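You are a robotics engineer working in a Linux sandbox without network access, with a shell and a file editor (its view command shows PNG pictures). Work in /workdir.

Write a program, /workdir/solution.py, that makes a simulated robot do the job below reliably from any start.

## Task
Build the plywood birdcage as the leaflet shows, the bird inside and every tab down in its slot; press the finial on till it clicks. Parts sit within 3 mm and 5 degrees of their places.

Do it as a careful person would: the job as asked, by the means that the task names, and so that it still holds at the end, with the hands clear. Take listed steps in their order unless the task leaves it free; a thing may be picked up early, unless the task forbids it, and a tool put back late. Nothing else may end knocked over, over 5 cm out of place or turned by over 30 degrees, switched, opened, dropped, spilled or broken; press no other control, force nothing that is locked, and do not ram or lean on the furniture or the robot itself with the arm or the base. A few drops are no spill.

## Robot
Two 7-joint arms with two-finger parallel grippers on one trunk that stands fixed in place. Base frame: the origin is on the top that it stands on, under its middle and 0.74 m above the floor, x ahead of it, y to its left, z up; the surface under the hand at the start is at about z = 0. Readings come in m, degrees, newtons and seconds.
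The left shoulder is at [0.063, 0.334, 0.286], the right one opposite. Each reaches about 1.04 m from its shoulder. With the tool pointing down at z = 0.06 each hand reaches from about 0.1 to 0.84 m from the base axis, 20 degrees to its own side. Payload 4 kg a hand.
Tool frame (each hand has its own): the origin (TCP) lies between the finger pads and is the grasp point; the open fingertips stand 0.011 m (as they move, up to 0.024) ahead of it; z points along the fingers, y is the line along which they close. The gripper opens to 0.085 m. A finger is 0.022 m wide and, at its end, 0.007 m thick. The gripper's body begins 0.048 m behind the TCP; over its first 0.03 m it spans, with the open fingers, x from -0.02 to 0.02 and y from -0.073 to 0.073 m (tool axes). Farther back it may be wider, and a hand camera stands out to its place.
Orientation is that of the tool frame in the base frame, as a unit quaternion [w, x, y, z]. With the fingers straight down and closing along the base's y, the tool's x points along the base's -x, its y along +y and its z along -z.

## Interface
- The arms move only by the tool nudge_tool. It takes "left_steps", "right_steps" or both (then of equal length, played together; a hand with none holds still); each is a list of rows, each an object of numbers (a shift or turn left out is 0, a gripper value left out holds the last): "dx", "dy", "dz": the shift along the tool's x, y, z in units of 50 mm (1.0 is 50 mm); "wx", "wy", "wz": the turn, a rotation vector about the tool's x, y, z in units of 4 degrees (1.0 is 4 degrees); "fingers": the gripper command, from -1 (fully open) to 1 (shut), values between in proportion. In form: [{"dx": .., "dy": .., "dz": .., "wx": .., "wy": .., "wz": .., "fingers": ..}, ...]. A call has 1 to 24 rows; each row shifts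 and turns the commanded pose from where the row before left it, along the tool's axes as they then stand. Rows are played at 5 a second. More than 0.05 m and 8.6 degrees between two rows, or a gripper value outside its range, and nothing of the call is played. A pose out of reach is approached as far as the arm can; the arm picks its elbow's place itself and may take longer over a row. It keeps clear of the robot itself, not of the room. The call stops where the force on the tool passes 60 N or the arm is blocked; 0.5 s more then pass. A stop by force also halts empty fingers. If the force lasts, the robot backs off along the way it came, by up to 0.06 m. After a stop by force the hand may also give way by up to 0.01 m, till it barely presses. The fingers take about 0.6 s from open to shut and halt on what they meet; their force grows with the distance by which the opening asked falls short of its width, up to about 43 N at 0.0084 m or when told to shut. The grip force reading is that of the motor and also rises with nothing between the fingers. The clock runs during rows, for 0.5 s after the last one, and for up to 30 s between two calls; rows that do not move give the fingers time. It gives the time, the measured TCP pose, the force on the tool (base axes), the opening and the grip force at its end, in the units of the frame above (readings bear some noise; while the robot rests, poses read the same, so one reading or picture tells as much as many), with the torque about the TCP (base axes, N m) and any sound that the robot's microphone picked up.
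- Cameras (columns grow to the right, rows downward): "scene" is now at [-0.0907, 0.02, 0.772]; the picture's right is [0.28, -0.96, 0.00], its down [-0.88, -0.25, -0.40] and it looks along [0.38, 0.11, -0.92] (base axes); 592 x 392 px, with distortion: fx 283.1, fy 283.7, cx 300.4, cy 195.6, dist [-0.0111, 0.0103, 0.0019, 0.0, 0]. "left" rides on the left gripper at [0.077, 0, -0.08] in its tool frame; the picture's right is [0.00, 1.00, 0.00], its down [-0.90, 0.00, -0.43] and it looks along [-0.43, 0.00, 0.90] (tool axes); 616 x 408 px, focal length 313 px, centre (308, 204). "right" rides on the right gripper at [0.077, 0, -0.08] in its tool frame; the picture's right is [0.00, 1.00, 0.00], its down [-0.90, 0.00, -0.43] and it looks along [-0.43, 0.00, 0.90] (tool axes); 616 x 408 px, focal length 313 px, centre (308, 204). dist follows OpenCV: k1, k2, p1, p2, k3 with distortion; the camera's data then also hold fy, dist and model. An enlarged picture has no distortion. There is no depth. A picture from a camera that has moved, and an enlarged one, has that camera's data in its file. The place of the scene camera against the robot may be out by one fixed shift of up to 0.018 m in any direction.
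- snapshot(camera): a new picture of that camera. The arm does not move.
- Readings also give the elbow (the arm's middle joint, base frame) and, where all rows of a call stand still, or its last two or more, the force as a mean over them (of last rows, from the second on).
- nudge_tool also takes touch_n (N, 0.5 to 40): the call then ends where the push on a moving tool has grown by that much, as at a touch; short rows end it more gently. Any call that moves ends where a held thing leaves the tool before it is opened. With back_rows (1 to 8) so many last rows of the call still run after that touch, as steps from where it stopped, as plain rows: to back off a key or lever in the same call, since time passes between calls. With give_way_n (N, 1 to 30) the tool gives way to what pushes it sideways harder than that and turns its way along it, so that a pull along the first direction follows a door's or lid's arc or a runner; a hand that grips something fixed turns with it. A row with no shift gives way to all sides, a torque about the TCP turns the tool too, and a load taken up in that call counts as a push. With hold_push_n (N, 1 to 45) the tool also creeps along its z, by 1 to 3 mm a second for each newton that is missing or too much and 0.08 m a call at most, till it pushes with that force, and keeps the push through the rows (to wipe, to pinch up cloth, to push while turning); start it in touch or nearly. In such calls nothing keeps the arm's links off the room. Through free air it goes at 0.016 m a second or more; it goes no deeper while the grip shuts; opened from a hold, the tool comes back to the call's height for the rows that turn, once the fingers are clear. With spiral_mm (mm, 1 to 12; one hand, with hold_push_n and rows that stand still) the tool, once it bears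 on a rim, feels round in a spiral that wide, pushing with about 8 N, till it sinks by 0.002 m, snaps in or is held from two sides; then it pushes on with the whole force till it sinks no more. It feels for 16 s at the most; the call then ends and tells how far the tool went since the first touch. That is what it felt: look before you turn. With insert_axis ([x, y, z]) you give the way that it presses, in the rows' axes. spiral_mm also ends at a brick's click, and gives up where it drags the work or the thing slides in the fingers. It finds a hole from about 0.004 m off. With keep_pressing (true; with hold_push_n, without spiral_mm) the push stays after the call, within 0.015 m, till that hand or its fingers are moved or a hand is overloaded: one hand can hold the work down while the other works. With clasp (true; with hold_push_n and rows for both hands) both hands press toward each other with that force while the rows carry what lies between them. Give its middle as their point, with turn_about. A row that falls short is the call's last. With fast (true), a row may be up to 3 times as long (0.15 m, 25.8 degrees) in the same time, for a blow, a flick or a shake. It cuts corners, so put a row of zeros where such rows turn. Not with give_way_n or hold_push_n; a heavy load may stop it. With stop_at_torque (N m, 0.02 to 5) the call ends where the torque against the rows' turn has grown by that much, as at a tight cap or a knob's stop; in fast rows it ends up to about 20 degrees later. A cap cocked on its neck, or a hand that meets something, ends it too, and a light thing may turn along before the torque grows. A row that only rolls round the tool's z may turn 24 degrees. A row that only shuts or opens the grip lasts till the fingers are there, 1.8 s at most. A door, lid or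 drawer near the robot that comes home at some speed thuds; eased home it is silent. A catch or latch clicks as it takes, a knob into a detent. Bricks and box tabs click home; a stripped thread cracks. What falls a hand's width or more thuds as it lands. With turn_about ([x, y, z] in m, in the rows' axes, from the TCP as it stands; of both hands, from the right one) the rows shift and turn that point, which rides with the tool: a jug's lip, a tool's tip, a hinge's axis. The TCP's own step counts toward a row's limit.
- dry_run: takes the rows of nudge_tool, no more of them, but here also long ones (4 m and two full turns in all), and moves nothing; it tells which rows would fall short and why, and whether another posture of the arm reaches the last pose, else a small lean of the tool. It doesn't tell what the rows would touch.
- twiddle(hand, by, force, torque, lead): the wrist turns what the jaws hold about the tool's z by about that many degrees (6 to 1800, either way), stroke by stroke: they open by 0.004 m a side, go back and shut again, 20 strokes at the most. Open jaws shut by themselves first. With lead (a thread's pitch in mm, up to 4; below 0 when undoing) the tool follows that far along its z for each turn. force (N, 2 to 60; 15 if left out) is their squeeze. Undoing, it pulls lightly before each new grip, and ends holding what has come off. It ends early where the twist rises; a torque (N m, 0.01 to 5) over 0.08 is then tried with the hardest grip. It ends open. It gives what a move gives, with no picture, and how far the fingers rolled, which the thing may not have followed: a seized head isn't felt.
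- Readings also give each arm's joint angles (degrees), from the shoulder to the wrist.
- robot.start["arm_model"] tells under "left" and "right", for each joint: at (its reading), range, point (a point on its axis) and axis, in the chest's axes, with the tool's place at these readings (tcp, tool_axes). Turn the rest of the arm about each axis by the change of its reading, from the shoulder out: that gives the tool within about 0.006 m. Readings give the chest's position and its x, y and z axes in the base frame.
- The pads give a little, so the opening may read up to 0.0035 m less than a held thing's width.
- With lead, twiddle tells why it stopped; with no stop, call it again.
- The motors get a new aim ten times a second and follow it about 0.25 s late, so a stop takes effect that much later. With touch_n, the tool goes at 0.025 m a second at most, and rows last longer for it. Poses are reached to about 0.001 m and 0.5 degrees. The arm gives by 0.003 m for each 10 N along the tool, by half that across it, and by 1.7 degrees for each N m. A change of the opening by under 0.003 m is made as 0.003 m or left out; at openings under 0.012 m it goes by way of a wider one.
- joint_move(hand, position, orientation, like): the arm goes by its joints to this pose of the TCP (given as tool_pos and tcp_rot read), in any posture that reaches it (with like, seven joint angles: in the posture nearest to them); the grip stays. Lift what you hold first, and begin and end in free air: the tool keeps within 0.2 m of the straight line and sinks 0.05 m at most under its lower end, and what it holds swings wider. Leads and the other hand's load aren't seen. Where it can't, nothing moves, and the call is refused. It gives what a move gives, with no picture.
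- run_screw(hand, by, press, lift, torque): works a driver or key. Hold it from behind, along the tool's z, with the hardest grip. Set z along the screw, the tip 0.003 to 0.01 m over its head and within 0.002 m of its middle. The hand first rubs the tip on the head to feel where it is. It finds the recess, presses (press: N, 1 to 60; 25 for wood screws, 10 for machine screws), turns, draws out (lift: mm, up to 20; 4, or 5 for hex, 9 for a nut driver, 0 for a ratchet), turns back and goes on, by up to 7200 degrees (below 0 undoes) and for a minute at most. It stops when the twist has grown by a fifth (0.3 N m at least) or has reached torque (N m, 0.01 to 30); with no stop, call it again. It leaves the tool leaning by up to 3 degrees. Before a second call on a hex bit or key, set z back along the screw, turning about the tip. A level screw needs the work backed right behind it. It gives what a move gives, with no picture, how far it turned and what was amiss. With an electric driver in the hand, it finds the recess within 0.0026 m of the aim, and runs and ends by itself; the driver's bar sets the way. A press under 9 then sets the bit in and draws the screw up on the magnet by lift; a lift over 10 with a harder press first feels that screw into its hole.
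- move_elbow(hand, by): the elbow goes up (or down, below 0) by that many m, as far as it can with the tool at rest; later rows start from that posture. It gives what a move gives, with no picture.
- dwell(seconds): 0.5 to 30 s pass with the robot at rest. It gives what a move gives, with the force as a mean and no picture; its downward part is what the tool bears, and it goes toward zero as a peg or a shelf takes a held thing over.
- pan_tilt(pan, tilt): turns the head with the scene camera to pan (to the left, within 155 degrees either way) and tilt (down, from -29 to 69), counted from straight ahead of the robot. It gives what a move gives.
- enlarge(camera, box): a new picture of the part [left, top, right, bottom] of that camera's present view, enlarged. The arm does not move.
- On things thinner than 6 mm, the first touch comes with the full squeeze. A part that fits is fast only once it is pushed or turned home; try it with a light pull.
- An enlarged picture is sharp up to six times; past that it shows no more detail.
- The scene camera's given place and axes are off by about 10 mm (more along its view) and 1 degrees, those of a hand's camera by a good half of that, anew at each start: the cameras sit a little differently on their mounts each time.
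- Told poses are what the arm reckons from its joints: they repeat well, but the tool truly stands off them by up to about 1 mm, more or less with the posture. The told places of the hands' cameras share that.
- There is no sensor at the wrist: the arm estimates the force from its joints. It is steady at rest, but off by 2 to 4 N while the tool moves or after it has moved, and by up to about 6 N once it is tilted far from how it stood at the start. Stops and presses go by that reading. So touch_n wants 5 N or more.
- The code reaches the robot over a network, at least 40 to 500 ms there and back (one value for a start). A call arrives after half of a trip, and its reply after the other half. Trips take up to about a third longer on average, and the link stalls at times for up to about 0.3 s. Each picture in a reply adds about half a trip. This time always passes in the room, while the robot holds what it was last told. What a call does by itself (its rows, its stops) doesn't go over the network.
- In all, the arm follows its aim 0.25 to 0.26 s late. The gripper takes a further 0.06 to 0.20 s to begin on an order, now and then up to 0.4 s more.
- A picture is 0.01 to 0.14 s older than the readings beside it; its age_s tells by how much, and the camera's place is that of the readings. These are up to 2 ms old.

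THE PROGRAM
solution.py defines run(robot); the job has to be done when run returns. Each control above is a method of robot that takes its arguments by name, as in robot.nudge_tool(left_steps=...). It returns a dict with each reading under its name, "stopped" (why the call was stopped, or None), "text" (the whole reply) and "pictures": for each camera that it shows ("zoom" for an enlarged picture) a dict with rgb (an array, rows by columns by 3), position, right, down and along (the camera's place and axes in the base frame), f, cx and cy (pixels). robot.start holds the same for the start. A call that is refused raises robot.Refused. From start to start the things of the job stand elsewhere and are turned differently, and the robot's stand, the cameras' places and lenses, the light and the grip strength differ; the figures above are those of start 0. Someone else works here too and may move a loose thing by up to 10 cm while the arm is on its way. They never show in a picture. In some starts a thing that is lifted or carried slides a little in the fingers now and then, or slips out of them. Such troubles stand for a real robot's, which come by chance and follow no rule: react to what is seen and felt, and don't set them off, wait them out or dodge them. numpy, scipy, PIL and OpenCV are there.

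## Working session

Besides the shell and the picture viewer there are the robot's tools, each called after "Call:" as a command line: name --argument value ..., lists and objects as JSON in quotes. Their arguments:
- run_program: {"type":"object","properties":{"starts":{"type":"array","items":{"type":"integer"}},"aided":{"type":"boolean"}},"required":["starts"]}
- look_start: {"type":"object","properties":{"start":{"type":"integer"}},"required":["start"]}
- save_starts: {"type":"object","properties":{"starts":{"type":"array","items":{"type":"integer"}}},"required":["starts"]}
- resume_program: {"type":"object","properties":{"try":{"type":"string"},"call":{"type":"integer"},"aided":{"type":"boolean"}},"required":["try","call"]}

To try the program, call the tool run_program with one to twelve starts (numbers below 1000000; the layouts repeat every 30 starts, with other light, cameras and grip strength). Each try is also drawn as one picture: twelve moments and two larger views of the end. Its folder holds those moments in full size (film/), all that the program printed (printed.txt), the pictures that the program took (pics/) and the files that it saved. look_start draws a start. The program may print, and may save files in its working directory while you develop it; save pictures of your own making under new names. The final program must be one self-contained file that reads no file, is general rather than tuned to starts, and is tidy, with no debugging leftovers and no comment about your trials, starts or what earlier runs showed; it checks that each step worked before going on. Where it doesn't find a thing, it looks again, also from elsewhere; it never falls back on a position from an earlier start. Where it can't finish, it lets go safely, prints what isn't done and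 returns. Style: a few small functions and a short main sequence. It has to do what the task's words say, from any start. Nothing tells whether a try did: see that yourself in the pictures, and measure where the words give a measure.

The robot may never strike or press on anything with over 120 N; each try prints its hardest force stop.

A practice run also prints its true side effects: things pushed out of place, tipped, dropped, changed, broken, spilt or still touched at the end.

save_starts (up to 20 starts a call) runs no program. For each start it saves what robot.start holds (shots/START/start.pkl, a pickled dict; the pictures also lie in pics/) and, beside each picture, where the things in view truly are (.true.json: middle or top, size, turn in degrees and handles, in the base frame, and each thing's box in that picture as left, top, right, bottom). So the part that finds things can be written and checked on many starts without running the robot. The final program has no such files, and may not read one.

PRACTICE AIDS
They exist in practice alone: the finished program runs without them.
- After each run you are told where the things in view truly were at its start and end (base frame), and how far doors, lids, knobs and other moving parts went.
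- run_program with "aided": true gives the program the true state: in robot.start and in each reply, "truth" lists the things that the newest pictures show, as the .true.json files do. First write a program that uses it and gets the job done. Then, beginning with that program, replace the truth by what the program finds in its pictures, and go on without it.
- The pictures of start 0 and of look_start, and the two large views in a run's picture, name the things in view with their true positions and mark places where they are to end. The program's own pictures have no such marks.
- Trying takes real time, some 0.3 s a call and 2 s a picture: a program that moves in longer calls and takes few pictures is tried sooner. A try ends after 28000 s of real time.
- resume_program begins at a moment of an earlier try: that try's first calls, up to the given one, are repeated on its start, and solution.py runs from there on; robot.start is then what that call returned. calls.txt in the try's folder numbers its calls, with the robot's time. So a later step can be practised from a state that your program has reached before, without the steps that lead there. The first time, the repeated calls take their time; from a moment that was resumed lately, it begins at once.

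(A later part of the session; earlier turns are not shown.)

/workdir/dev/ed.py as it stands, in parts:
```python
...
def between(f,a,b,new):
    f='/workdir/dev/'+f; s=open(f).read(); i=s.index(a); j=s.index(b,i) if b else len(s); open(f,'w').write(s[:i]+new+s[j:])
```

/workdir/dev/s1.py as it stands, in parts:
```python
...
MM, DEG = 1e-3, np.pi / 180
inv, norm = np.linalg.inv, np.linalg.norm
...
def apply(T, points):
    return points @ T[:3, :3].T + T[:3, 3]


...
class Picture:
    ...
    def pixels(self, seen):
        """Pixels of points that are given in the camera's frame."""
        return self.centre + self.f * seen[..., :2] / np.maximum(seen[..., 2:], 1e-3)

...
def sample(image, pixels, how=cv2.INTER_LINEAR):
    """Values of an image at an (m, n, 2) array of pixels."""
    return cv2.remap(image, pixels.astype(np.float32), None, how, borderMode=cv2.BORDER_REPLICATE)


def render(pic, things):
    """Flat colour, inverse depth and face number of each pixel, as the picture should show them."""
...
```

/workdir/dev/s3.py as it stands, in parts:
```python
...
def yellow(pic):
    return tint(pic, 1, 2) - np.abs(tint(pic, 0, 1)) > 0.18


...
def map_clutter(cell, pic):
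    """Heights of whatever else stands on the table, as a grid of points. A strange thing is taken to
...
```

```bash
cd /workdir; cat dev/s3.py
```

```text
# ---------------------------------------------------------------- finding things

REGION = np.array([(x, y, 0) for x in (0.08, 0.66) for y in (-0.42, 0.48)])     # where the hands can work
BASES = ("board", "stand", "plinth")


def tint(pic, first, second):
    """By how much one colour channel outweighs another, taking the table as grey."""
    rgb = cv2.GaussianBlur(pic.rgb, (0, 0), 0.7) / pic.grey + 0.03
    return (rgb[..., first] - rgb[..., second]) / (rgb[..., first] + rgb[..., second])


def yellow(pic):
    return tint(pic, 1, 2) - np.abs(tint(pic, 0, 1)) > 0.18


def patches(pic, mask, z):
    """The patches of a mask as rectangles at the level z: pose (long side along y) and area."""
    for contour in cv2.findContours(mask.astype(np.uint8), cv2.RETR_EXTERNAL, cv2.CHAIN_APPROX_NONE)[0]:
        middle, (w, h), angle = cv2.minAreaRect(pic.on_plane(contour[:, 0], z)[:, :2].astype(np.float32))
        yield shift(*middle) @ turn(z=angle + 90 * (w > h)), w * h


def likeness(pic, things, thing):
    """How well the picture shows wood and teal where the thing, with its load, has them: -1 to 1."""
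    colour, _, number, firsts = render(pic, things)
    own = np.array([False] + [t.rides_on(thing) for t in things])[np.searchsorted(firsts, number, "right")]
    agreement = np.clip(tint(pic, 0, 2) / 0.1, -1, 1) * np.sign(colour[..., 0] - colour[..., 2])
    return agreement[own].sum() / max(1, own.sum())


def best_of(thing, guesses, judge, least=0.0):
    """Puts the thing at each guess, lets `judge` improve and rate it, and keeps the best. Returns its
    rating; if none reaches `least`, the thing stays where it was and the rating is 0."""
    best = 0.0, thing.pose
    for guess in guesses:
        thing.pose = guess
        rating = judge()
        if rating > max(best[0], least):
            best = rating, thing.pose
    rating, thing.pose = best
    return rating


def lookouts(cell):
    """Ways to take a picture of the table: the scene camera, then the hands' cameras from above."""
    yield cell.overview
    for x, y, yaw in ((0.42, 0.12, 180), (0.42, -0.14, 180), (0.28, 0.12, 0), (0.28, -0.14, 0)):
        hand = cell.hands[y < 0]
        cell.use(hand)
        hand.travel(shift(x, y, 0.32) @ turn(z=yaw) @ DOWN)
        yield hand.look


def find(cell, thing, spot):
    if not any(spot(cell, look, thing) for look in lookouts(cell)):
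        raise Trouble(f"the {thing.name} was not found")


def spot_base(cell, look, base):
    """Whether the plinth, the stand or the board shows anywhere in a view of the table."""
    def judge():
        scan(pic, cell.things, base, spread(35, 35, rz=45 if base.name == "plinth" else 12), 5 * MM)
        return scan(pic, cell.things, base, spread(5, 5, rz=4), 2 * MM) * likeness(pic, cell.things, base)
    pic = look(REGION)
    wood = cv2.morphologyEx((np.abs(tint(pic, 0, 2)) > 0.14).astype(np.uint8), cv2.MORPH_OPEN, np.ones((5, 5)))
    area, before = np.prod((base.shape.high - base.shape.low)[:2]), level(base.pose)
    places = [T for T, size in patches(pic, wood, 0.015) if 0.7 * area < size]
    if base.name == "plinth":
        guesses = [T @ turn(z=90 * round(heading((inv(T) @ before)[:, 0]) / 90)) for T in places]
    else:
        guesses = [T @ turn(z=a) for T in places for a in (0, 180)]
    return best_of(base, [before] + guesses, judge, 0.3) > 0


def locate(cell, pic, base, span, wanted=None):
    """Finds a base that stands within `span` of where it was believed. Returns the share of its edges found."""
    def judge():
        scan(pic, cell.things, base, spread(6, 6, rz=3), 1.2 * MM, wanted=wanted)
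        return fit(pic, cell.things, base, spread(3, 3, 0.3, 0.03, 0.03, 2), 2.5 * MM, wanted=wanted)
    guesses = [level(base.pose)]
    if span > 10 * MM:
        base.pose = guesses[0]
        scan(pic, cell.things, base, spread(span / MM, span / MM, rz=20), 5 * MM, wanted=wanted)
        guesses, base.pose = guesses + [base.pose], guesses[0]
    return best_of(base, guesses, judge, 0.45)


def calibrate(cell, hand, plinth):
    """Works out where the hand's camera really sits, from views of the plinth from all round."""
    def misfit(x):
        true = shift(*x[6:8]) @ level(plinth.pose) @ turn(z=x[8] / DEG)
        errors = [amount(inv(true @ shift(z=0.018)) @ told @ motion(x[:6]) @ seen @ shift(z=0.018)) for told, seen in views]
        return np.r_[(errors / spread(1, 1, 1, 0.4, 0.4, 0.4)).ravel(), x[:6] / spread(40, 40, 40, 8, 8, 8)]

    def viewpoint(wrist, aside=0.0):
        poses = [shift(*plinth.pose[:2, 3], 0.17) @ turn(z=yaw) @ DOWN @ shift(0.025, aside) for yaw in range(0, 360, 10)]
        angles, margin = hand.arm.solve(poses)
        return poses[(np.abs(angles[:, 6] - wrist * DEG) + 10 * (margin < 3 * DEG)).argmin()]
    views = []
    cell.use(hand)
    hand.travel(raised(viewpoint(-135)))
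    locate(cell, hand.look(), plinth, 0.11)
    for wrist, aside in product((-135, -45, 45, 135), (-0.06, 0.06)):
        hand.travel(viewpoint(wrist, aside), lift=False)
        pic = hand.look(plinth.extent(20 * MM))
        scan(pic, cell.things, plinth, spread(25, 25, 15, rz=3), 3 * MM)
        if min(fit(pic, cell.things, plinth, spread(20, 20, 20, 2, 2, 2), reach) for reach in (5 * MM, 2 * MM)) > 0.5:
            views.append((pic.pose, inv(pic.pose) @ plinth.pose))
        plinth.pose = level(plinth.pose)
    if len(views) < 6:
        raise Trouble(f"the {hand.side} camera lost sight of the plinth")
    result = least_squares(misfit, np.zeros(9), x_scale=MM)
    if np.abs(result.fun).max() > 2:
        raise Trouble(f"the {hand.side} camera's views of the plinth disagree")
    hand.mount = hand.mount @ motion(result.x[:6])
    plinth.pose = shift(*result.x[6:8]) @ plinth.pose @ turn(z=result.x[8] / DEG)


def align_overview(cell, plinth):
    """Shifts the scene camera so that it shows the plinth where the hands found it."""
    true = plinth.pose
    if not spot_base(cell, cell.overview, plinth) or norm((true - plinth.pose)[:3, 3]) > 0.05:
        raise Trouble("the scene camera and the hands disagree about the plinth")
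    change = shift(*(true - plinth.pose)[:3, 3])
    for name in BASES:
        cell.named(name).pose = change @ cell.named(name).pose
    cell.correction, plinth.pose = change @ cell.correction, true


def map_clutter(cell, pic):
    """Heights of whatever else stands on the table, as a grid of points. A strange thing is taken to
    be no steeper than a leaning leaflet."""
    def largest(mask):
        labels = cv2.connectedComponents(mask.astype(np.uint8), connectivity=4)[1]
        return labels == np.bincount(labels[mask > 0]).argmax()
    x, y = np.meshgrid(np.arange(0, 0.75, 3 * MM), np.arange(-0.5, 0.55, 3 * MM))
    shade = np.log(cv2.GaussianBlur(pic.rgb.mean(2), (0, 0), 1) + 10)
    table = largest(cv2.erode((np.hypot(*np.gradient(shade)) < 0.018).astype(np.uint8), np.ones((3, 3))))
    known = cv2.dilate(((render(pic, cell.things)[1] > 0) | yellow(pic)).astype(np.uint8), np.ones((9, 9)))
    free = largest(cv2.dilate(table | known, np.ones((7, 7)))).astype(np.uint8)
    free = sample(free, pic.pixels(apply(inv(pic.pose), np.dstack([x, y, 0 * x]))), cv2.INTER_NEAREST)
    depth = cv2.distanceTransform(1 - free, cv2.DIST_L2, 5) * 3 * MM
    cell.clutter = np.dstack([x, y, np.where(depth > 0, 0.016 + 1.3 * depth, 0)]).reshape(-1, 3)


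def clutter_height(cell, places):
    return cell.clutter[cKDTree(cell.clutter[:, :2]).query(places[..., :2])[1], 2]


def ground(cell, place):
    """The height of the table, or of the base that stands at this place."""
    for base in map(cell.named, BASES):
        if (np.abs(apply(inv(base.pose), place)[:2]) < base.shape.high[:2]).all():
            return base.shape.high[2]
    return 0.0


def lying(tilt=103):
    """The finial on its side over the origin; it rests on its knob, or at 90 degrees on its barrel alone."""
    return shift(-0.002) @ turn(y=tilt) @ shift(-0.0089, 0, -0.0117)


def under(cell, finial):
    """The frame on the ground in which the finial lies."""
    place = apply(finial.pose, np.array([0.003, 0, 0.014]))
    return shift(*place[:2], ground(cell, place)) @ turn(z=heading(finial.pose[:, 2]))


def locate_finial(cell, pic, finial, span):
    """Finds the lying finial within `span` of where it was believed. Returns the share of its edges found."""
    def roughly():
        return scan(pic, cell.things, finial, spread(5, 5, rz=25), 1 * MM, under(cell, finial))

    def closely():
        scan(pic, cell.things, finial, spread(4, 4, rz=8), 0.7 * MM, under(cell, finial))
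        return fit(pic, cell.things, finial, spread(3, 3, 0.3, 0, 0.5, 10), 1.5 * MM, under(cell, finial))
    here = under(cell, finial)
    if span > 10 * MM:
        places = [T[:3, 3] for T, size in patches(pic, yellow(pic), here[2, 3] + 0.009)
                  if 150e-6 < size < 1200e-6 and norm((T - here)[:2, 3]) < span and clutter_height(cell, T[:3, 3]) < 0.03]
        guesses = [shift(*p[:2], ground(cell, p)) @ turn(z=yaw) @ lying() for p in places for yaw in range(0, 360, 45)]
        if not best_of(finial, guesses, roughly, 0.6):
            return 0.0
    return best_of(finial, [under(cell, finial) @ lying(tilt) for tilt in (103, 90)], closely, 0.5)


def spot_finial(cell, look, finial):
    """Whether the finial lies anywhere in a view of the table. The leaflet's drawings of it count as clutter."""
    pic, before = look(REGION), (finial.base, finial.local)
    for T, size in patches(pic, yellow(pic), 0.009):
        if 100e-6 < size < 1200e-6 and clutter_height(cell, T[:3, 3]) < 0.03:
            finial.put(None, shift(*T[:2, 3], ground(cell, T[:3, 3])) @ lying())
            if locate_finial(cell, look(finial.extent(0.03)), finial, 0.025):
                return True
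    finial.base, finial.local = before
    return False


def sight(cell, hand, thing, span):
    """Looks for a thing that is not held, with whatever it stands on. Returns the picture."""
    pic, root = hand.look(None if span > 10 * MM else thing.extent(30 * MM)), thing.root
    if not (locate_finial if root.name == "finial" else locate)(cell, pic, root, span):
        raise Trouble(f"the {root.name} is not where it was")
    return pic


# ---------------------------------------------------------------- choosing a grip

@dataclass
class Handling:
    """How a kind of part is held and put in. Lengths are in millimetres, in the part's frame."""
    grips: list                 # tool poses, the best first
    width: float                # between the fingers
    turns: tuple                # degrees about the upright by which the seated part may be turned
    pegs: list                  # the points that enter the seat first
    play: tuple                 # how far they may be off, along x and y
    depth: float                # how far the part then sinks
    clear: float                # the height at which it is clear of its seat
    beside: tuple               # a place beside the seat where it comes to rest
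    aside: tuple = (0, 0, 0)    # where the tool goes, in its own frame, to see the seat past the part
    stands: bool = False        # whether it stands on a flat top between open fingers


def pinches(places, leans):
    return [shift(x * MM, 0, z * MM) @ turn(y=lean) @ turn(z=flip) @ DOWN
            for lean in leans for x, z in places for flip in (0, 180)]


TIP = fingertip(0.018)
WALL = Handling(pinches([(0, 87)], (0, 12, -12)) + pinches([(0, 87), (20, 87), (-20, 87)], (24, -24, 36, -36)),
                4, (0, 180), [(-21, 0, -13), (21, 0, -13)], (0.6, 0.45), 13, 13, (6, 6, 13), stands=True)
ARCH = Handling(pinches([(0, 52)], (0, 12, -12)),
                4, (0, 180), [(-41.5, 0, -5), (41.5, 0, -5)], (0.6, 0.35), 5, 5, (0, 8, 5), stands=True)
HANDLING = {
    "bird": Handling(pinches([(0, 58)], (0, 12, -12)), 6, (0,), [(0, 0, -9)], (0.4, 0.4), 9, 9, (6, 6, 9)),
    "door": WALL,
    "side": WALL,
    "roof frame": Handling([turn(z=a) @ shift(0, 0.04, 0.0185) @ turn(z=flip) @ DOWN
                            for a in (0, 90, 180, 270) for flip in (0, 180)], 28, (0, 180),
                           np.c_[np.vstack(fourfold(np.array([(20, 42)]))), np.zeros(4)], (0.4, 0.4), 7, 7, (6, 6, 7), (0, 110, 0)),
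    "slotted arch": ARCH,
    "spiked arch": replace(ARCH, grips=pinches([(18, 46), (-18, 46)], (0,)), clear=20, beside=(0, 42, 5)),
    "finial": Handling([shift(z=0.0125) @ turn(y=90 + pitch) @ turn(z=180) @ shift(z=deep * MM - TIP)
                        for pitch, deep in ((-4, 5.2), (4, 3.8), (-13, 6.5))], 18, range(0, 360, 10),
                       [(0, 0, 0)], (0.4, 0.4), 9, 9, (0, 4, 9), (0, 0, -110)),
}
LAYING = replace(HANDLING["finial"], turns=(0,), aside=(0, 0, 0), grips=[      # the finial, only to lay it elsewhere
    inv(lying()) @ shift(-0.007, 0, 0.003) @ turn(y=lean) @ shift(-0.011 * lean / 40) @ turn(z=flip) @ DOWN @ shift(z=-TIP)
    for lean in (0, 20, -20, 40, -40) for flip in (0, 180)])


@dataclass
class Job:
    """A part, its seat on another, and the way chosen to put it there."""
    part: Thing
    base: Thing
    seat: np.ndarray
    guide: list                 # the things by which the seat is sighted
    how: Handling = None
    hand: Hand = None
    grip: np.ndarray = None
    tried: list = field(default_factory=list)

    def __post_init__(self):
        self.how = self.how or HANDLING[self.part.name]
        self.opening = (self.how.width + 14) * MM
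        self.home = Thing(self.part.name, self.part.base, self.part.local)

    @property
    def held(self):
        return self.hand is not None and self.part.base is self.hand.tool

    def goal(self, height=0.0):
        """The part's pose so many millimetres over its seat."""
        return shift(z=height * MM) @ self.base.pose @ self.seat

    def over(self, height):
        """The tool's pose that holds the part there."""
        return self.goal(height) @ inv(self.part.local)

    def aside(self, grip):
        """The tool's way aside; across the fingers it leads to the side where the part sticks out."""
        x, y, z = np.array(self.how.aside) * MM
        return shift(x, y * np.sign(inv(grip)[1, 3]), z)


def hand_balls(gap):
    """Balls (x, y, z, radius) in the tool's frame that fill the fingers, the body, the camera and the wrist."""
    g, tip = gap / 2 / MM, fingertip(gap) / MM
    finger = [(x, g + 3.5, tip - z, 3.5) for x in (-7.5, 0, 7.5) for z in (3.5, 10)]
    finger += [(0, g + 7, tip - 18, 10), (0, g + 11, tip - 34, 13), (0, g + 20, tip - 55, 17), (0, 50, -63, 22)]
    half = finger + [(0, 20, -63, 22), (77, 28, -88, 23)]
    wrist = [(77, 0, -88, 23)] + [(0, 0, z, 48) for z in range(-115, -330, -40)]
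    return np.array(half + [(x, -y, z, r) for x, y, z, r in half] + wrist) * MM


def room(cell, job, poses):
    """For each tool pose, the least distance of the hand's balls from other things, in radii."""
    balls = hand_balls(job.opening)
    centres = np.array([apply(T, balls[:, :3]) for T in poses])
< truncated lines 304-314 >
...m(above, (0.9 if job.how is LAYING else 0) * balls[:, 3]))
    return (distance / balls[:, 3]).min(1)


def merit(cell, job, hand, poses, aside=np.eye(4)):
    """How well a hand reaches each tool pose and the way there: 1 at best, below 0 where it can't."""
    way = [change(T) for T in (*poses, *np.array(poses) @ aside) for change in (np.copy, raised)]
    reach = hand.arm.solve(way)[1].reshape(2, -1, 2).min((0, 2))
    return np.minimum(np.minimum((reach - 3 * DEG) / (15 * DEG), (room(cell, job, poses) - 0.85) / 0.3), 1)


def options(cell, job, pose):
    """Ways to take the part from this pose to its seat, as (rating, hand, number of the grip, turn of the seat)."""
    grips, found = job.how.grips, []
    choices = list(product(range(len(grips)), job.how.turns))
    for hand in cell.hands:
        taking = merit(cell, job, hand, [pose @ grip for grip in grips])
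        placing = merit(cell, job, hand, [job.goal() @ turn(z=a) @ grips[k] for k, a in choices],
                        np.array([job.aside(grips[k]) for k, _ in choices]))
        for (k, a), m in zip(choices, placing):
            bonus = 0.1 * (hand is cell.working) - 0.15 * np.sqrt(k // 2) - 0.15 * job.tried.count((hand, k))
            if min(taking[k], m) > 0:
                found.append((min(taking[k], m) + 0.1 * m + bonus, hand, k, a))
    return found


def plan(cell, job):
    """Chooses the hand, the grip and the turn of the seat. Returns whether there is any that will do."""
    found = options(cell, job, job.part.pose)
    if found:
        _, job.hand, k, a = max(found, key=lambda option: option[0])
        job.grip, job.seat = job.how.grips[k], job.seat @ turn(z=a)
        job.tried.append((job.hand, k))
    return bool(found)


# ---------------------------------------------------------------- handling the parts

def grasp(job):
    """Goes the last way down to the part, grips it and lifts it a little."""
    hand, part, grip = job.hand, job.part, job.grip
    hand.go(part.pose @ grip, step=8 * MM, touch_n=8)
    hand.fingers(0)
    if not -3.5 < hand.gap / MM - job.how.width < 1.5:
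        raise Trouble(f"the {part.name} was missed")
    part.put(hand.tool, hand.pose @ motion(amount(inv(hand.pose) @ part.pose @ grip) * [1, 0, 1, 0, 1, 0]) @ inv(grip))
    hand.go(shift(z=0.04) @ hand.pose, step=8 * MM)


def pick(cell, job):
    """Looks at the part from high up and from close by, and takes it."""
    hand, part, grip, planned = job.hand, job.part, job.grip, job.part.pose
    cell.use(hand)
    hand.fingers(job.opening)
    hand.travel(raised(part.pose @ grip))
    sight(cell, hand, part, 0.12)
    if norm((part.pose - planned)[:3, 3]) > 0.02 and not any(o[1] is hand and job.how.grips[o[2]] is grip
                                                             for o in options(cell, job, part.pose)):
        raise Trouble(f"the {part.name} has been moved")
    hand.travel(raised(part.pose @ grip))
    hand.go(shift(z=0.045) @ part.pose @ grip)
    pic = sight(cell, hand, part, 6 * MM)
    if part.base:
        scan(pic, cell.things, part, spread(5, 5, rz=5) if part.name == "roof frame" else spread(rx=3, ry=2), 0.8 * MM)
        if fit(pic, cell.things, part, spread(0.5, 0.5, 0.3, 0.5, 0.5, 0.5), 1.5 * MM) < 0.4:
            raise Trouble(f"the {part.name} is not in its place")
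    else:
        job.home.pose = part.pose
    hand.go(shift(z=0.04) @ part.pose @ grip, within=1.2 * MM)
    grasp(job)


def set_down(job, base, pose, opening):
    """Lowers the held part till it rests on a flat top, at about this pose, and opens the fingers."""
    hand, goal = job.hand, pose @ job.grip
    hand.travel(raised(goal))
    hand.go(shift(z=0.05) @ goal, step=0.02, touch_n=10)
    hand.move(shift(z=-0.003) @ goal, step=2.5 * MM, touch_n=8)
    hand.fingers(opening)
    job.part.put(base, pose)


def resting_place(job):
    """Where the part can be set down: a part that stands goes beside its old slot."""
    return job.home.pose @ (shift(0, 0.012, job.how.depth * MM) if job.how.stands else np.eye(4))


def regrip(cell, job):
    """Stands the part up between the open fingers, and takes it afresh."""
    job.hand.travel(raised(resting_place(job) @ job.grip))
    sight(cell, job.hand, job.home, 0.12)
    set_down(job, job.home.base, resting_place(job), 0.012)
    scan(job.hand.look(job.part.extent(15 * MM)), cell.things, job.part, spread(x=8), 0.4 * MM)
    grasp(job)


def lay_elsewhere(cell, job):
    """Lays the finial on the board in such a way that a hand can take it as it has to be held."""
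    board, finial = cell.named("board"), job.part
    for y, yaw in product((0.09, 0.03), range(0, 360, 30)):
        move = Job(finial, board, shift(0, y, board.shape.high[2]) @ turn(z=yaw) @ lying(), [], LAYING)
        if max([option[0] for option in options(cell, job, move.goal())], default=0) > 0.6 and plan(cell, move):
            job.hand = move.hand
            pick(cell, move)
            set_down(move, None, move.goal(), move.opening)
            move.hand.go(raised(move.hand.pose), step=0.02)
            return find(cell, finial, spot_finial)


def lower(job, height, force):
    """Lets the held part straight down till it touches, at most to 6 mm under `height`. Returns
    its height over its seat, in millimetres."""
    def now():
        return (job.part.pose - job.goal())[2, 3] / MM
    job.hand.move(shift(z=(height - 6 - now()) * MM) @ job.hand.pose, step=2.5 * MM, touch_n=force)
    return now()


def feel_slide(job):
    """Sets the held part down beside its seat, to feel how far it has slid in the fingers."""
    hand, part, (x, y, height) = job.hand, job.part, job.how.beside
    outward = -1 if inv(job.seat)[1, 3] > 0 else 1
    hand.go(job.goal(job.how.clear + 28) @ shift(x * MM, outward * y * MM) @ inv(part.local), step=0.02, touch_n=10)
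    slide = lower(job, height, 7) - height - 0.5
    if slide < -5:
        raise Trouble(f"the {part.name} met nothing beside its seat")
    if abs(slide) > 1 or part.name != "finial":
        part.pose = shift(z=-slide * MM) @ part.pose
    hand.go(shift(z=0.012) @ hand.pose)
    if job.how.stands and norm((part.local @ job.grip)[:3, 3]) > 11 * MM:
        raise Trouble(f"the {part.name} has slid far in the fingers")


def sight_seat(cell, job):
    """Measures the seat, and how the part sits in the fingers, in one picture."""
    hand, part, cage = job.hand, job.part, job.base.root
    pic = hand.look(np.vstack([thing.extent(10 * MM) for thing in (part, *job.guide)]))
    if not locate(cell, pic, cage, 5 * MM, job.guide):
        raise Trouble(f"the {cage.name} is not where it was")
    frame = shift(*(hand.pose - part.pose)[:3, 3]) @ part.pose
    if is_level(hand.pose):     # from the side, distance shows by size rather than by height
        fit(pic, cell.things, cage, spread(3, 3, 3, 0.5, 0.5, 1), 1.5 * MM, job.base.pose, job.guide)
        scan(pic, cell.things, part, spread(6, ry=12), 0.5 * MM, frame)
        fit(pic, cell.things, part, spread(1, 0.2, 0.5, 0.5, 2, 0), 0.8 * MM, frame)
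    else:
        scan(pic, cell.things, part, spread(3, ry=3), 0.4 * MM, frame)
        fit(pic, cell.things, part, spread(0.5, 0.2, 0.05, 0.2, 0.5, 0.2), 0.8 * MM, frame)


def settle(job, height, offset):
    """Brings the held part's pegs over their seat. The arm moves in steps of about a millimetre, so
    this tries neighbouring steps till one is near enough."""
    hand, pegs, play = job.hand, np.array(job.how.pegs) * MM, np.array(job.how.play) * MM
    goal = job.goal(height) @ shift(*np.array(offset) * MM)
    for k in range(14):
        error = inv(goal) @ job.part.pose
        miss, twist = apply(error, pegs) - pegs, amount(error)[3:]
        if (np.abs(miss[:, :2]) < play * (1 + 0.12 * k)).all() and abs(miss[:, 2].mean()) < 1.2 * MM and norm(twist) < 0.8 * DEG:
            return
        back = np.r_[-miss.mean(0), -twist * (np.abs(twist) > 0.3 * DEG)]
        if norm(back[:3]) < 1.2 * MM:
            back[:3] = 0.7 * back[:3] + np.r_[0.6 * play * (np.cos(2.4 * k), np.sin(2.4 * k)), 0]
        about = goal @ shift(*pegs.mean(0) + miss.mean(0))
        if hand.move(about @ motion(back) @ inv(about) @ hand.pose, step=5 * MM, touch_n=6):
            return


def insert(cell, job):
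    """Carries the held part to its seat, lines it up and lets it down; where it misses, it tries close by."""
    hand, how, aside = job.hand, job.how, job.aside(job.grip)
    cell.use(hand)
    hand.travel(raised(job.over(0) @ aside))
    if is_level(hand.pose):
        hand.go(job.over(how.clear + 25) @ aside, step=0.02)
    sight(cell, hand, job.base, 0.12)
    hand.travel(raised(job.over(0) @ aside))
    for offset in [(0, 0), (0, 0), (0, 1), (0, -1), (1.2, 0), (-1.2, 0), (2.2, 0), (-2.2, 0)]:
        feel_slide(job)
        hand.go(job.over(how.clear + 12) @ aside, step=0.02)
        sight_seat(cell, job)
        hand.go(job.over(how.clear + 8), step=0.02)
        for height in sorted({how.clear, how.depth}, reverse=True):
            settle(job, height + 4, offset)
        if any(lower(job, 0, force) < 2.2 for force in (7, 12)):
            hand.fingers(job.opening)
            job.part.put(job.base, job.goal())
            return hand.go(shift(z=0.05) @ hand.pose, step=0.02)
        hand.go(shift(z=(how.clear + 5) * MM) @ hand.pose, step=5 * MM)
    raise Trouble(f"the {job.part.name} does not go in")


def press(cell, job):
    """Presses the finial down with the side of the shut fingers till it clicks."""
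    hand, above = job.hand, job.goal(38) @ job.grip @ shift(z=0.006)
    for force in (15, 22, 30):
        if not cell.clicked:
            hand.fingers(0)
            hand.go(above, step=0.02, touch_n=10)
            hand.move(shift(z=-0.02) @ above, step=2.5 * MM, touch_n=force)
            hand.go(above, step=0.02)


def sits_right(cell, job):
    """Looks from aside whether the part sits in its seat as it should."""
    hand, part, start = job.hand, job.part, job.goal(70) @ job.grip
    views = [start @ shift(0, 0, -0.1)] if is_level(start) else [start @ shift(y=y) for y in (-0.07, 0.07)]
    hand.go(start, views[hand.arm.solve(views)[1].argmax()])
    pic, part.pose = hand.look(np.vstack([job.base.extent(8 * MM), part.extent(12 * MM)])), job.goal()
    locate(cell, pic, part.root, 4 * MM, [t for t in cell.things if t.rides_on(job.base) and t is not part])
    scan(pic, cell.things, part, spread(z=job.how.depth), 0.5 * MM)
    share = fit(pic, cell.things, part, spread(0.3, 0.2, 1, 0.7, 0.7, 3 if part.name == "bird" else 0.3), 1.5 * MM)
    error = amount(inv(job.goal()) @ part.pose)
    return share > 0.4 and abs(error[2]) < 2 * MM and norm(error[3:]) < 3.5 * DEG


def finish(cell, job):
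    """Presses the part home if it is the finial. Returns whether the job is done."""
    if job.part.name == "finial":
        press(cell, job)
    return sits_right(cell, job) and (cell.clicked or job.part.name != "finial")


def put_in(cell, job):
    """Takes a job on from wherever it stands."""
    part = job.part
    if part.base is job.base:
        cell.use(job.hand)
        job.hand.travel(raised(job.goal() @ job.grip @ job.aside(job.grip)))
        sight(cell, job.hand, job.base, 0.12)
        if finish(cell, job):
            return
    if not job.held:
        if part.name == "finial":
            find(cell, part, spot_finial)
            if not options(cell, job, part.pose):
                lay_elsewhere(cell, job)
        if not plan(cell, job):
            raise Trouble(f"no hand can take the {part.name} and put it in")
        pick(cell, job)
    cell.clicked = False
    insert(cell, job)
    if not finish(cell, job):
        raise Trouble(f"the {part.name} does not sit right")


def regroup(cell, job):
    """After a step has failed: sees to the grip, gets the hands out of the way and finds the bases afresh."""
    hand = cell.working
    if job and job.held:
        hand.fingers(0)
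        if hand.gap / MM < job.how.width - 3.2:
            at_seat = job.part.name != "finial" and hand.off(job.goal() @ job.grip) < 0.025
            job.part.put(*((job.base, job.goal()) if at_seat else (job.home.base, job.home.pose)))
    if job and not job.held:
        hand.fingers(max(hand.gap, job.opening))
    hand.go(raised(hand.pose), step=0.02)
    for name in BASES:
        spot_base(cell, cell.overview, cell.named(name))
    if job and job.held and job.how.stands:
        regrip(cell, job)


def persist(cell, step, *arguments, job=None):
    """Does a step, in several attempts if need be."""
    for attempt in range(8):
        try:
            if attempt:
                regroup(cell, job)
            return step(cell, *arguments)
        except Trouble as trouble:
            print(f"Setback: {trouble}.")
    raise Trouble("too many setbacks")


def withdraw(cell, jobs):
    """Sets down whatever is held, and parks the hands."""
    for job in jobs:
        if job.held:
            set_down(job, job.home.base, resting_place(job), job.opening)
    for hand in cell.hands:
        hand.park()


# ---------------------------------------------------------------- the job

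def unpack(cell):
    """Sets up the models of the kit as it comes. Returns the leaflet's steps."""
    board, stand, plinth = (cell.add(name, None, shift(x=-1) @ turn(z=-90)) for name in BASES)
    walls = [cell.add("side" if k else "door", stand, shift(0, -0.09 + 0.06 * k, 0.018)) for k in range(4)]
    bird, roof, slotted, spiked = (cell.add(name, board, shift(*np.array(place) * MM)) for name, place in (
        ("bird", (-25, 7.5, 14)), ("roof frame", (0, -82.5, 22)),
        ("slotted arch", (0, 62.5, 14)), ("spiked arch", (0, 122.5, 14))))
    return [Job(bird, plinth, shift(z=0.018), [plinth]),
            *(Job(wall, plinth, turn(z=a) @ shift(0, -0.042, 0.018), [plinth]) for wall, a in zip(walls, (0, 90, 270, 180))),
            Job(roof, plinth, shift(z=0.108), walls),
            Job(slotted, roof, shift(z=0.006), [roof]),
            Job(spiked, roof, shift(z=0.006) @ turn(z=90), [roof]),
            Job(cell.add("finial", None, shift(x=-1)), spiked, shift(z=0.048), [roof, slotted, spiked])]


def survey(cell):
    """Finds the kit, and gets the three cameras to agree with the arms."""
    plinth = cell.named("plinth")
    for name in BASES:
        persist(cell, find, cell.named(name), spot_base)
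    for hand in cell.hands:
        persist(cell, calibrate, hand, plinth)
    persist(cell, align_overview, plinth)
    map_clutter(cell, cell.overview(REGION))


def run(robot):
    cell = Cell(robot)
    jobs = unpack(cell)
    try:
        survey(cell)
        while jobs:
            persist(cell, put_in, jobs[0], job=jobs[0])
            print(f"The {jobs.pop(0).part.name} is in.")
    except Trouble as trouble:
        print(f"Stopped: {trouble}. Not done: {', '.join(job.part.name for job in jobs)}.")
    try:
        withdraw(cell, jobs)
    except Trouble as trouble:
        print(f"The hands could not be withdrawn: {trouble}.")
```

```bash
cd /workdir; sed -n 295,320p dev/s3.py; echo ------; cat dev/hook.py; echo ------; cat dev/main.py; echo ------; cat dev/mk.sh; echo -----; cat dev/t5.py; cat dev/lg.sh; cat dev/off.py; cat dev/mont.py
```

```text
    half = finger + [(0, 20, -63, 22), (77, 28, -88, 23)]
    wrist = [(77, 0, -88, 23)] + [(0, 0, z, 48) for z in range(-115, -330, -40)]
    return np.array(half + [(x, -y, z, r) for x, y, z, r in half] + wrist) * MM


def room(cell, job, poses):
    """For each tool pose, the least distance of the hand's balls from other things, in radii."""
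    balls = hand_balls(job.opening)
    centres = np.array([apply(T, balls[:, :3]) for T in poses])
    columns = [np.zeros(2)] + [hand.arm.point[1, :2] for hand in cell.hands]
    distance = np.min([centres[..., 2]] + [norm(centres[..., :2] - column, axis=2) - 0.075 for column in columns], 0)
    for thing in cell.things[len(cell.hands):]:
        local, shape = apply(inv(thing.pose), centres), thing.shape
        if thing.name in BASES:
            distance = np.minimum(distance, norm(local - local.clip(shape.low, shape.high), axis=2))
        elif thing is not job.part:
            distance = np.minimum(distance, shape.tree.query(local, distance_upper_bound=0.08)[0])
    if job.part.name == "finial":
        above = cKDTree(cell.clutter).query(centres)[0] * (centres[..., 2] > clutter_height(cell, centres))
        distance = np.minimum(distance, np.maximum(above, (0.9 if job.how is LAYING else 0) * balls[:, 3]))
    return (distance / balls[:, 3]).min(1)


def merit(cell, job, hand, poses, aside=np.eye(4)):
    """How well a hand reaches each tool pose and the way there: 1 at best, below 0 where it can't."""
    way = [change(T) for T in (*poses, *np.array(poses) @ aside) for change in (np.copy, raised)]
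------


# ================================================================ development hooks (not in the final program)
import sys as _sys, pickle as _pickle, time as _time, os as _os, copyreg as _copyreg
_LOG = open('log.txt', 'w', buffering=1) if 'OFFLINE' not in globals() else _sys.stdout
_S = dict(calls=0, pic=0, cell=None, clock=0, truth=None, depth=0, ov={})
def _log(*a): print('%3d %5.0f' % (_S['calls'], _S['clock']), '  ' * _S['depth'], *a, file=_LOG)
def _v(v): return '[' + ' '.join('%.2f' % x for x in v) + ']'
def _a(T): return _v(amount(T) / spread(1, 1, 1, 1, 1, 1))
def _p(T): return _v(np.r_[T[:3, 3] * 1000, Rotation.from_matrix(T[:3, :3]).as_euler('xyz', degrees=True)])
def _overlay(pic, things, wanted):
    im = np.clip(pic.rgb[..., ::-1], 0, 255).astype(np.uint8).copy() if pic.n not in _S['ov'] else _S['ov'][pic.n]
    pts, along, step = visible_edges(pic, things, wanted)
    if len(pts):
        at, across = edge_pixels(pic, apply(inv(pic.pose), pts), along @ pic.pose[:3, :3])
        for u, o in zip(at, find_edges(pic, at, across, step, 2.5)):
            cv2.circle(im, (int(u[0]*16), int(u[1]*16)), 10, (0,255,0) if abs(o) < 1.2 else (0,0,255), -1, cv2.LINE_AA, 4)
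    _S['ov'] = {pic.n: im}
    cv2.imwrite('ov%03d.jpg' % pic.n, im)
_call = Cell.call
def _call2(self, control, **kw):
    _S['calls'] += 1; _S['cell'] = self
    r = _call(self, control, **kw)
    _S['clock'] = r.get('clock', _S['clock']); _S['truth'] = r.get('truth', _S['truth'])
    extra = [l for l in r['text'].split('\n') if not l.startswith(('left', 'right', 'clock', 'chest', 'head pan'))] if control != 'enlarge' else []
    if [l for l in extra if 'changed by as much' not in l]: _log('!', control, ' | '.join(l[:130] for l in extra if 'changed by as much' not in l), [r.get(h + '_contact_force') for h in ('left', 'right') if h + '_steps' in kw], [k for k in r if k.startswith('sound')])
    return r
Cell.call = _call2
_picture = Cell.picture
def _picture2(self, *a):
    pic = _picture(self, *a); pic.n = _S['calls']; cv2.imwrite('ov%03d.jpg' % pic.n, pic.rgb[..., ::-1].astype(np.uint8)); return pic
Cell.picture = _picture2
def _dump(pic, things, thing, name):
    if getattr(pic, 'dumped', 0) < 4:
        pic.dumped = getattr(pic, 'dumped', 0) + 1; cv2.imwrite('raw%03d.png' % pic.n, pic.rgb[..., ::-1].astype(np.uint8)) if pic.dumped == 1 else 0
        _pickle.dump(dict(pic={k: v for k, v in pic.__dict__.items() if k != 'rgb'}, thing=things.index(thing), gaps=[h.gap for h in _S['cell'].hands],
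                          things=[(t.name, things.index(t.base) if t.base else None, t.local) for t in things]), open('st%03d_%d.pkl' % (pic.n, pic.dumped), 'wb'))
_scan, _fit = scan, fit
def scan(pic, things, thing, span, tolerance, frame=None, wanted=None):
    _dump(pic, things, thing, 'scan'); b = thing.pose; r = _scan(pic, things, thing, span, tolerance, frame, wanted)
    _S['last'] = pic, things, wanted or [t for t in things if t.rides_on(thing)]
    if not _S.get('quiet'): _log('scan', thing.name, '%.2f' % r, _a(inv(b) @ thing.pose))
    return r
def fit(pic, things, thing, slack, reach=2 * MM, frame=None, wanted=None):
    _dump(pic, things, thing, 'fit'); b = thing.pose; r = _fit(pic, things, thing, slack, reach, frame, wanted)
    if not _S.get('quiet'):
        _log('fit ', thing.name, '%.2f' % r, _a(inv(b) @ thing.pose), '->', _p(thing.pose)); _overlay(pic, things, wanted or [t for t in things if t.rides_on(thing)])
    return r
_best_of = best_of
def best_of(thing, guesses, judge, least=0.0):
    q = _S.get('quiet'); _S['quiet'] = 1; L = []; b = thing.pose; _S['last'] = None
    r = _best_of(thing, guesses, lambda: (L.append(judge()), L[-1])[1], least); _S['quiet'] = q
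    _log('best', thing.name, _v(sorted(L)[::-1][:4]), 'moved %.1f' % (1000 * norm((b - thing.pose)[:3, 3])), _p(thing.pose))
    if _S['last']: _overlay(*_S['last'])
    return r
_NAMES = {'door': 'cage door', 'side': 'cage side', 'bird': 'yellow bird', 'finial': 'yellow finial', 'plinth': 'cage plinth'}
def _truth(part):
    L = [t for t in _S['truth'] or [] if t['name'] == _NAMES.get(part.name, part.name)]
    if not L: return ''
    c = apply(part.pose, (part.shape.low + part.shape.high) / 2); t = min(L, key=lambda t: norm(t['centre'] - c))
    return 'TRUE %s-est %s yaw %s tilt %s' % (part.name, _v((t['centre'] - c) * 1000), t.get('yaw'), t.get('tilt'))
def _wrap(name, after=None):
    if name not in globals(): return
    f = globals()[name]
    def g(*a, **k):
        _log(name, *[x.name if isinstance(x, Thing) else x.part.name if isinstance(x, Job) else x.side if isinstance(x, Hand) else x for x in a if isinstance(x, (Thing, Job, Hand, int, float, tuple))])
        _S['depth'] += 1; c = _S['calls']
        try: r = f(*a, **k)
        except Trouble as e: _log('TROUBLE', e); raise
        finally: _S['depth'] -= 1
        if after: _log('  =', after(r, *a), 'calls', _S['calls'] - c)
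        return r
    globals()[name] = g
def _wrap1(name, after):
    f = globals()[name]
    def g(*a, **k):
        c = _S['calls']; r = f(*a, **k); _log(name, after(r, *a), 'calls', _S['calls'] - c); return r
    globals()[name] = g
_J = lambda h: np.degrees(h.angles).round().astype(int).tolist()
_wrap('calibrate', lambda r, cell, hand, pl: _a(hand.mount) + _p(pl.pose) + _truth(pl))
_wrap1('plan', lambda r, cell, job: '%s %s %s seat %s' % (job.part.name, job.hand.side, job.tried[-1][1], _p(job.seat)) if r else 'NONE')
_wrap('grasp', lambda r, job: 'gap %s inhand %s J %s %s' % (job.hand.gap, _a(job.part.local @ job.grip), _J(job.hand), _truth(job.part)))
_wrap1('settle', lambda r, job, height, off: str(off) + _a(inv(job.goal(height)) @ job.part.pose))
_wrap1('lower', lambda r, job, height, force: '%s %s %s %s' % (force, _a(inv(job.goal()) @ job.part.pose), job.hand.cell.reply[job.hand.side + '_contact_force'], _truth(job.part)))
_wrap1('sight_seat', lambda r, cell, job: 'inhand %s J %s %s' % (_a(job.part.local @ job.grip), _J(job.hand), _truth(job.part)))
_wrap1('sits_right', lambda r, cell, job: str(r) + _a(inv(job.goal()) @ job.part.pose) + _truth(job.part))
for _n in ('pick', 'insert', 'spot_finial', 'regroup', 'regrip', 'set_down', 'lay_elsewhere', 'press', 'hand_over', 'find_fallen', 'withdraw'): _wrap(_n)

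def _save(cell, jobs, k):
    T = cell.things; ix = lambda t: T.index(t) if t else None
    _pickle.dump(dict(calls=_S['calls'], k=k, things=[(t.name, ix(t.base), t.local) for t in T], seats=[j.seat for j in jobs],
                      start=_S['start'], corr=[h.mount for h in cell.hands], scene=cell.correction, clutter=cell.clutter,
                      working=cell.hands.index(cell.working)), open('job%d.pkl' % k, 'wb'))
    _log('SAVED job', k, 'at call', _S['calls'])
def _load(robot, path):
    d = _pickle.load(open(path, 'rb')); now = robot.start
    class R: start = d['start']
    cell = Cell(R); cell.robot = robot; _S.update(calls=d['calls'], start=d['start'], cell=cell)
    cell.reply = now if 'left_tool_pos' in now else robot.dwell(seconds=0.5)
    for h, c in zip(cell.hands, d['corr']): h.mount = c; h.update()
    jobs = unpack(cell)
    for t, (name, b, local) in list(zip(cell.things, d['things']))[2:]: t.base, t.local = None if b is None else cell.things[b], local
    for j, s in zip(jobs, d['seats']): j.seat = s
    cell.correction, cell.clutter, cell.working = d['scene'], d['clutter'], cell.hands[d['working']]
    return cell, jobs, d['k']
------


def run(robot):
    if RESUME:
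        cell, jobs, first = _load(robot, RESUME)
    else:
        _S['start'] = robot.start
        cell, first = Cell(robot), 0
        jobs = unpack(cell)
        survey(cell)
    try:
            if first <= k < LAST:
                _save(cell, jobs, k)
                persist(cell, put_in, job, job=job)
        print('ALL DONE', cell.clicked)
    except Trouble as e:
        print('FAILED', job.part.name, e)
    withdraw(cell, jobs)
------
#!/bin/bash
# usage: mk.sh [resume pickle] [last]
cd /workdir; cat dev/s1.py dev/s2.py dev/s3.py dev/hook.py dev/main.py > solution.py
if [ -n "$1" ] && [ "$1" != "-" ]; then echo "RESUME = '/workdir/$1'" >> solution.py; else echo "RESUME = None" >> solution.py; fi
echo "LAST = ${2:-9}" >> solution.py; python3 -m py_compile solution.py
-----
# planner on the true layouts
import sys,pickle,time,json,glob; sys.path.insert(0,'dev')
for f in('s1','s2','s3','ov'): exec(open(f'dev/{f}.py').read())
class R: pass
for s in range(int(sys.argv[1]),int(sys.argv[2])):
    r=R(); r.start=pickle.load(open(f'shots/{s}/start.pkl','rb')); cell=Cell(r)
    T={t['name'].split()[-1]:t for t in json.load(open(f'shots/{s}/pics/000_scene.true.json'))['things']}
    T['leaflet']=[t for t in json.load(open(f'shots/{s}/pics/000_scene.true.json'))['things'] if t['name']=='birdcage leaflet'][0]
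    jobs=unpack(cell); o=[]; t0=time.time()
    for n in BASES: t=T[n]; y=t['yaw']; cell.named(n).pose=shift(*t['centre'][:2])@turn(z=(y+45)%90-135 if n=='plinth' else y)
    x,y=np.meshgrid(np.arange(0,.75,.003),np.arange(-.5,.55,.003)); L=shift(*T['leaflet']['centre'][:2])@turn(z=T['leaflet']['yaw']+90)
    l=apply(inv(L),np.dstack([x,y,0*x])); d=np.minimum(l[...,0]+.096,.18-abs(l[...,1])); cell.clutter=np.dstack([x,y,np.where(d>0,.016+1.3*d,0)]).reshape(-1,3)
    for job in jobs[:8]:
        if plan(cell,job):
            h,g=job.hand,job.grip; cell.working=h
            o.append('%s%d(%.1f,%.1f)'%(h.side[0],job.tried[0][1],merit(cell,job,h,[job.part.pose@g])[0],merit(cell,job,h,[job.goal()@g],job.aside(g))[0]))
        else: o.append('NONE')
        job.part.put(job.base,job.goal())
    job=jobs[8]; p=np.array(T['finial']['centre']); f=''; board=cell.named('board')
    moves=[Job(job.part,board,shift(0,y,.014)@turn(z=yaw)@lying(),[],LAYING) for y,yaw in product((.09,.03),range(0,360,30))]
    moves=[m for m in moves if max([q[0] for q in options(cell,job,m.goal())],default=0)>.6]
    for yaw in range(0,360,30):
        P=shift(*p[:2],ground(cell,p))@turn(z=yaw)@lying(); op=options(cell,job,P)
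        f+=max(op,key=lambda q:q[0])[1].side[0] if op else '+' if any(options(cell,m,P) for m in moves) else 'X'
    print(s,*o,f,len(moves),round(time.time()-t0,1))
#!/bin/bash
# lg.sh RUNDIR FROM TO [pattern to drop]
awk -v a=$2 -v b=$3 '$1>=a && $1<=b' $1/log.txt | grep -vE "${4:-scan (plinth|stand|board)|settle (left|right)|check_grip|SAVED|changed \[}" | sed -e 's/  */ /g; s/\([[ ]\)-\?0\.00\b/\10/g' | cut -c1-210
import sys,pickle,time,json,glob
for f in('s1','s2','s3','ov'): exec(open(f'/workdir/dev/{f}.py').read())
def load(run,n,k=1):
    R=glob.glob(f'/workdir/runs/{run:03d}_*')[0]
    d=pickle.load(open(f'{R}/st{n:03d}_{k}.pkl','rb'))
    pic=Picture.__new__(Picture); pic.__dict__.update(d['pic']); pic.rgb=cv2.imread(f'{R}/raw{n:03d}.png')[...,::-1].astype(np.float32).copy()
    T=[Thing(nm,None,l,gripper_shape(round(d['gaps'][i],3)) if i<2 else None) for i,(nm,b,l) in enumerate(d['things'])]
    for t,(nm,b,l) in zip(T,d['things']): t.base=None if b is None else T[b]
    return pic,T,T[d['thing']]
def A(T): return (amount(T)/spread(1,1,1,1,1,1)).round(2).tolist()
import cv2,numpy as np,sys
def mont(files,out,cols=2,scale=1.0,rot=False):
    ims=[]
    for f in files:
        im=cv2.imread(f) if isinstance(f,str) else f
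        if im is None: im=np.zeros((408,616,3),np.uint8)
        if rot: im=im[::-1,::-1].copy()
        c=np.zeros((408,616,3),np.uint8); 
        if im.shape[0]>408 or im.shape[1]>616:
            k=min(408/im.shape[0],616/im.shape[1]); im=cv2.resize(im,None,fx=k,fy=k,interpolation=cv2.INTER_AREA)
        c[:im.shape[0],:im.shape[1]]=im[:408,:616]
        if isinstance(f,str): cv2.putText(c,f.split('/')[-1],(3,14),0,0.5,(0,0,255),1)
        ims.append(c)
    while len(ims)%cols: ims.append(np.zeros_like(ims[0]))
    m=np.vstack([np.hstack(ims[i:i+cols]) for i in range(0,len(ims),cols)])
    cv2.imwrite(out,cv2.resize(m,None,fx=scale,fy=scale,interpolation=cv2.INTER_CUBIC if scale>1 else cv2.INTER_AREA))
if __name__=='__main__':
    a=sys.argv[1:]
    mont(a[4:],a[0],int(a[1]),float(a[2]),a[3]=='1')
```

```bash
cd /workdir; kill -- -$(cat /tmp/bash_jobs.1000/c9c4f6fcf6b2/pid); cat > /tmp/e1.py <<'EOF'
exec(open('/workdir/dev/ed.py').read())
between('s3','def map_clutter','def ground','''def map_clutter(cell, pic):
    """Maps whatever else stands on the table: for each place, how far it lies inside such a thing (below 0: outside)."""
    def largest(mask):
        labels = cv2.connectedComponents(mask.astype(np.uint8), connectivity=4)[1]
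        return labels == np.bincount(labels[mask > 0]).argmax()
    shade = np.log(cv2.GaussianBlur(pic.rgb.mean(2), (0, 0), 1) + 10)
    table = largest(cv2.erode((np.hypot(*np.gradient(shade)) < 0.018).astype(np.uint8), np.ones((3, 3))))
    known = cv2.dilate(((render(pic, cell.things)[1] > 0) | yellow(pic)).astype(np.uint8), np.ones((9, 9)))
    free = largest(cv2.dilate(table | known, np.ones((7, 7)))).astype(np.uint8)
    places = np.dstack(np.meshgrid(*MAP_AXES, [0], indexing="ij"))
    free = sample(free, pic.pixels(apply(inv(pic.pose), places)), cv2.INTER_NEAREST)
    inside = (distance_transform_edt(1 - free) - distance_transform_edt(free)) * 3 * MM
    cell.clutter = RegularGridInterpolator(MAP_AXES, inside, bounds_error=False, fill_value=-1)


''')
EOF
cat dev/ed.py; grep -n "clutter" dev/s*.py dev/hook.py | grep -v s3_old
```

```text
def sub(f,a,b):
    f='/workdir/dev/'+f; s=open(f).read(); assert s.count(a)==1,(f,a,s.count(a)); open(f,'w').write(s.replace(a,b))
def between(f,a,b,new):
    f='/workdir/dev/'+f; s=open(f).read(); i=s.index(a); j=s.index(b,i) if b else len(s); open(f,'w').write(s[:i]+new+s[j:])
dev/s2.py:154:        self.working, self.clutter, self.clicked = self.hands[1], np.zeros((1, 3)), False
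dev/s3.py:133:def map_clutter(cell, pic):
dev/s3.py:146:    cell.clutter = np.dstack([x, y, np.where(depth > 0, 0.016 + 1.3 * depth, 0)]).reshape(-1, 3)
dev/s3.py:149:def clutter_height(cell, places):
dev/s3.py:150:    return cell.clutter[cKDTree(cell.clutter[:, :2]).query(places[..., :2])[1], 2]
dev/s3.py:183:                  if 150e-6 < size < 1200e-6 and norm((T - here)[:2, 3]) < span and clutter_height(cell, T[:3, 3]) < 0.03]
dev/s3.py:191:    """Whether the finial lies anywhere in a view of the table. The leaflet's drawings of it count as clutter."""
dev/s3.py:194:        if 100e-6 < size < 1200e-6 and clutter_height(cell, T[:3, 3]) < 0.03:
dev/s3.py:313:        above = cKDTree(cell.clutter).query(centres)[0] * (centres[..., 2] > clutter_height(cell, centres))
dev/s3.py:622:    map_clutter(cell, cell.overview(REGION))
dev/hook.py:92:                      start=_S['start'], corr=[h.mount for h in cell.hands], scene=cell.correction, clutter=cell.clutter,
dev/hook.py:104:    cell.correction, cell.clutter, cell.working = d['scene'], d['clutter'], cell.hands[d['working']]
```

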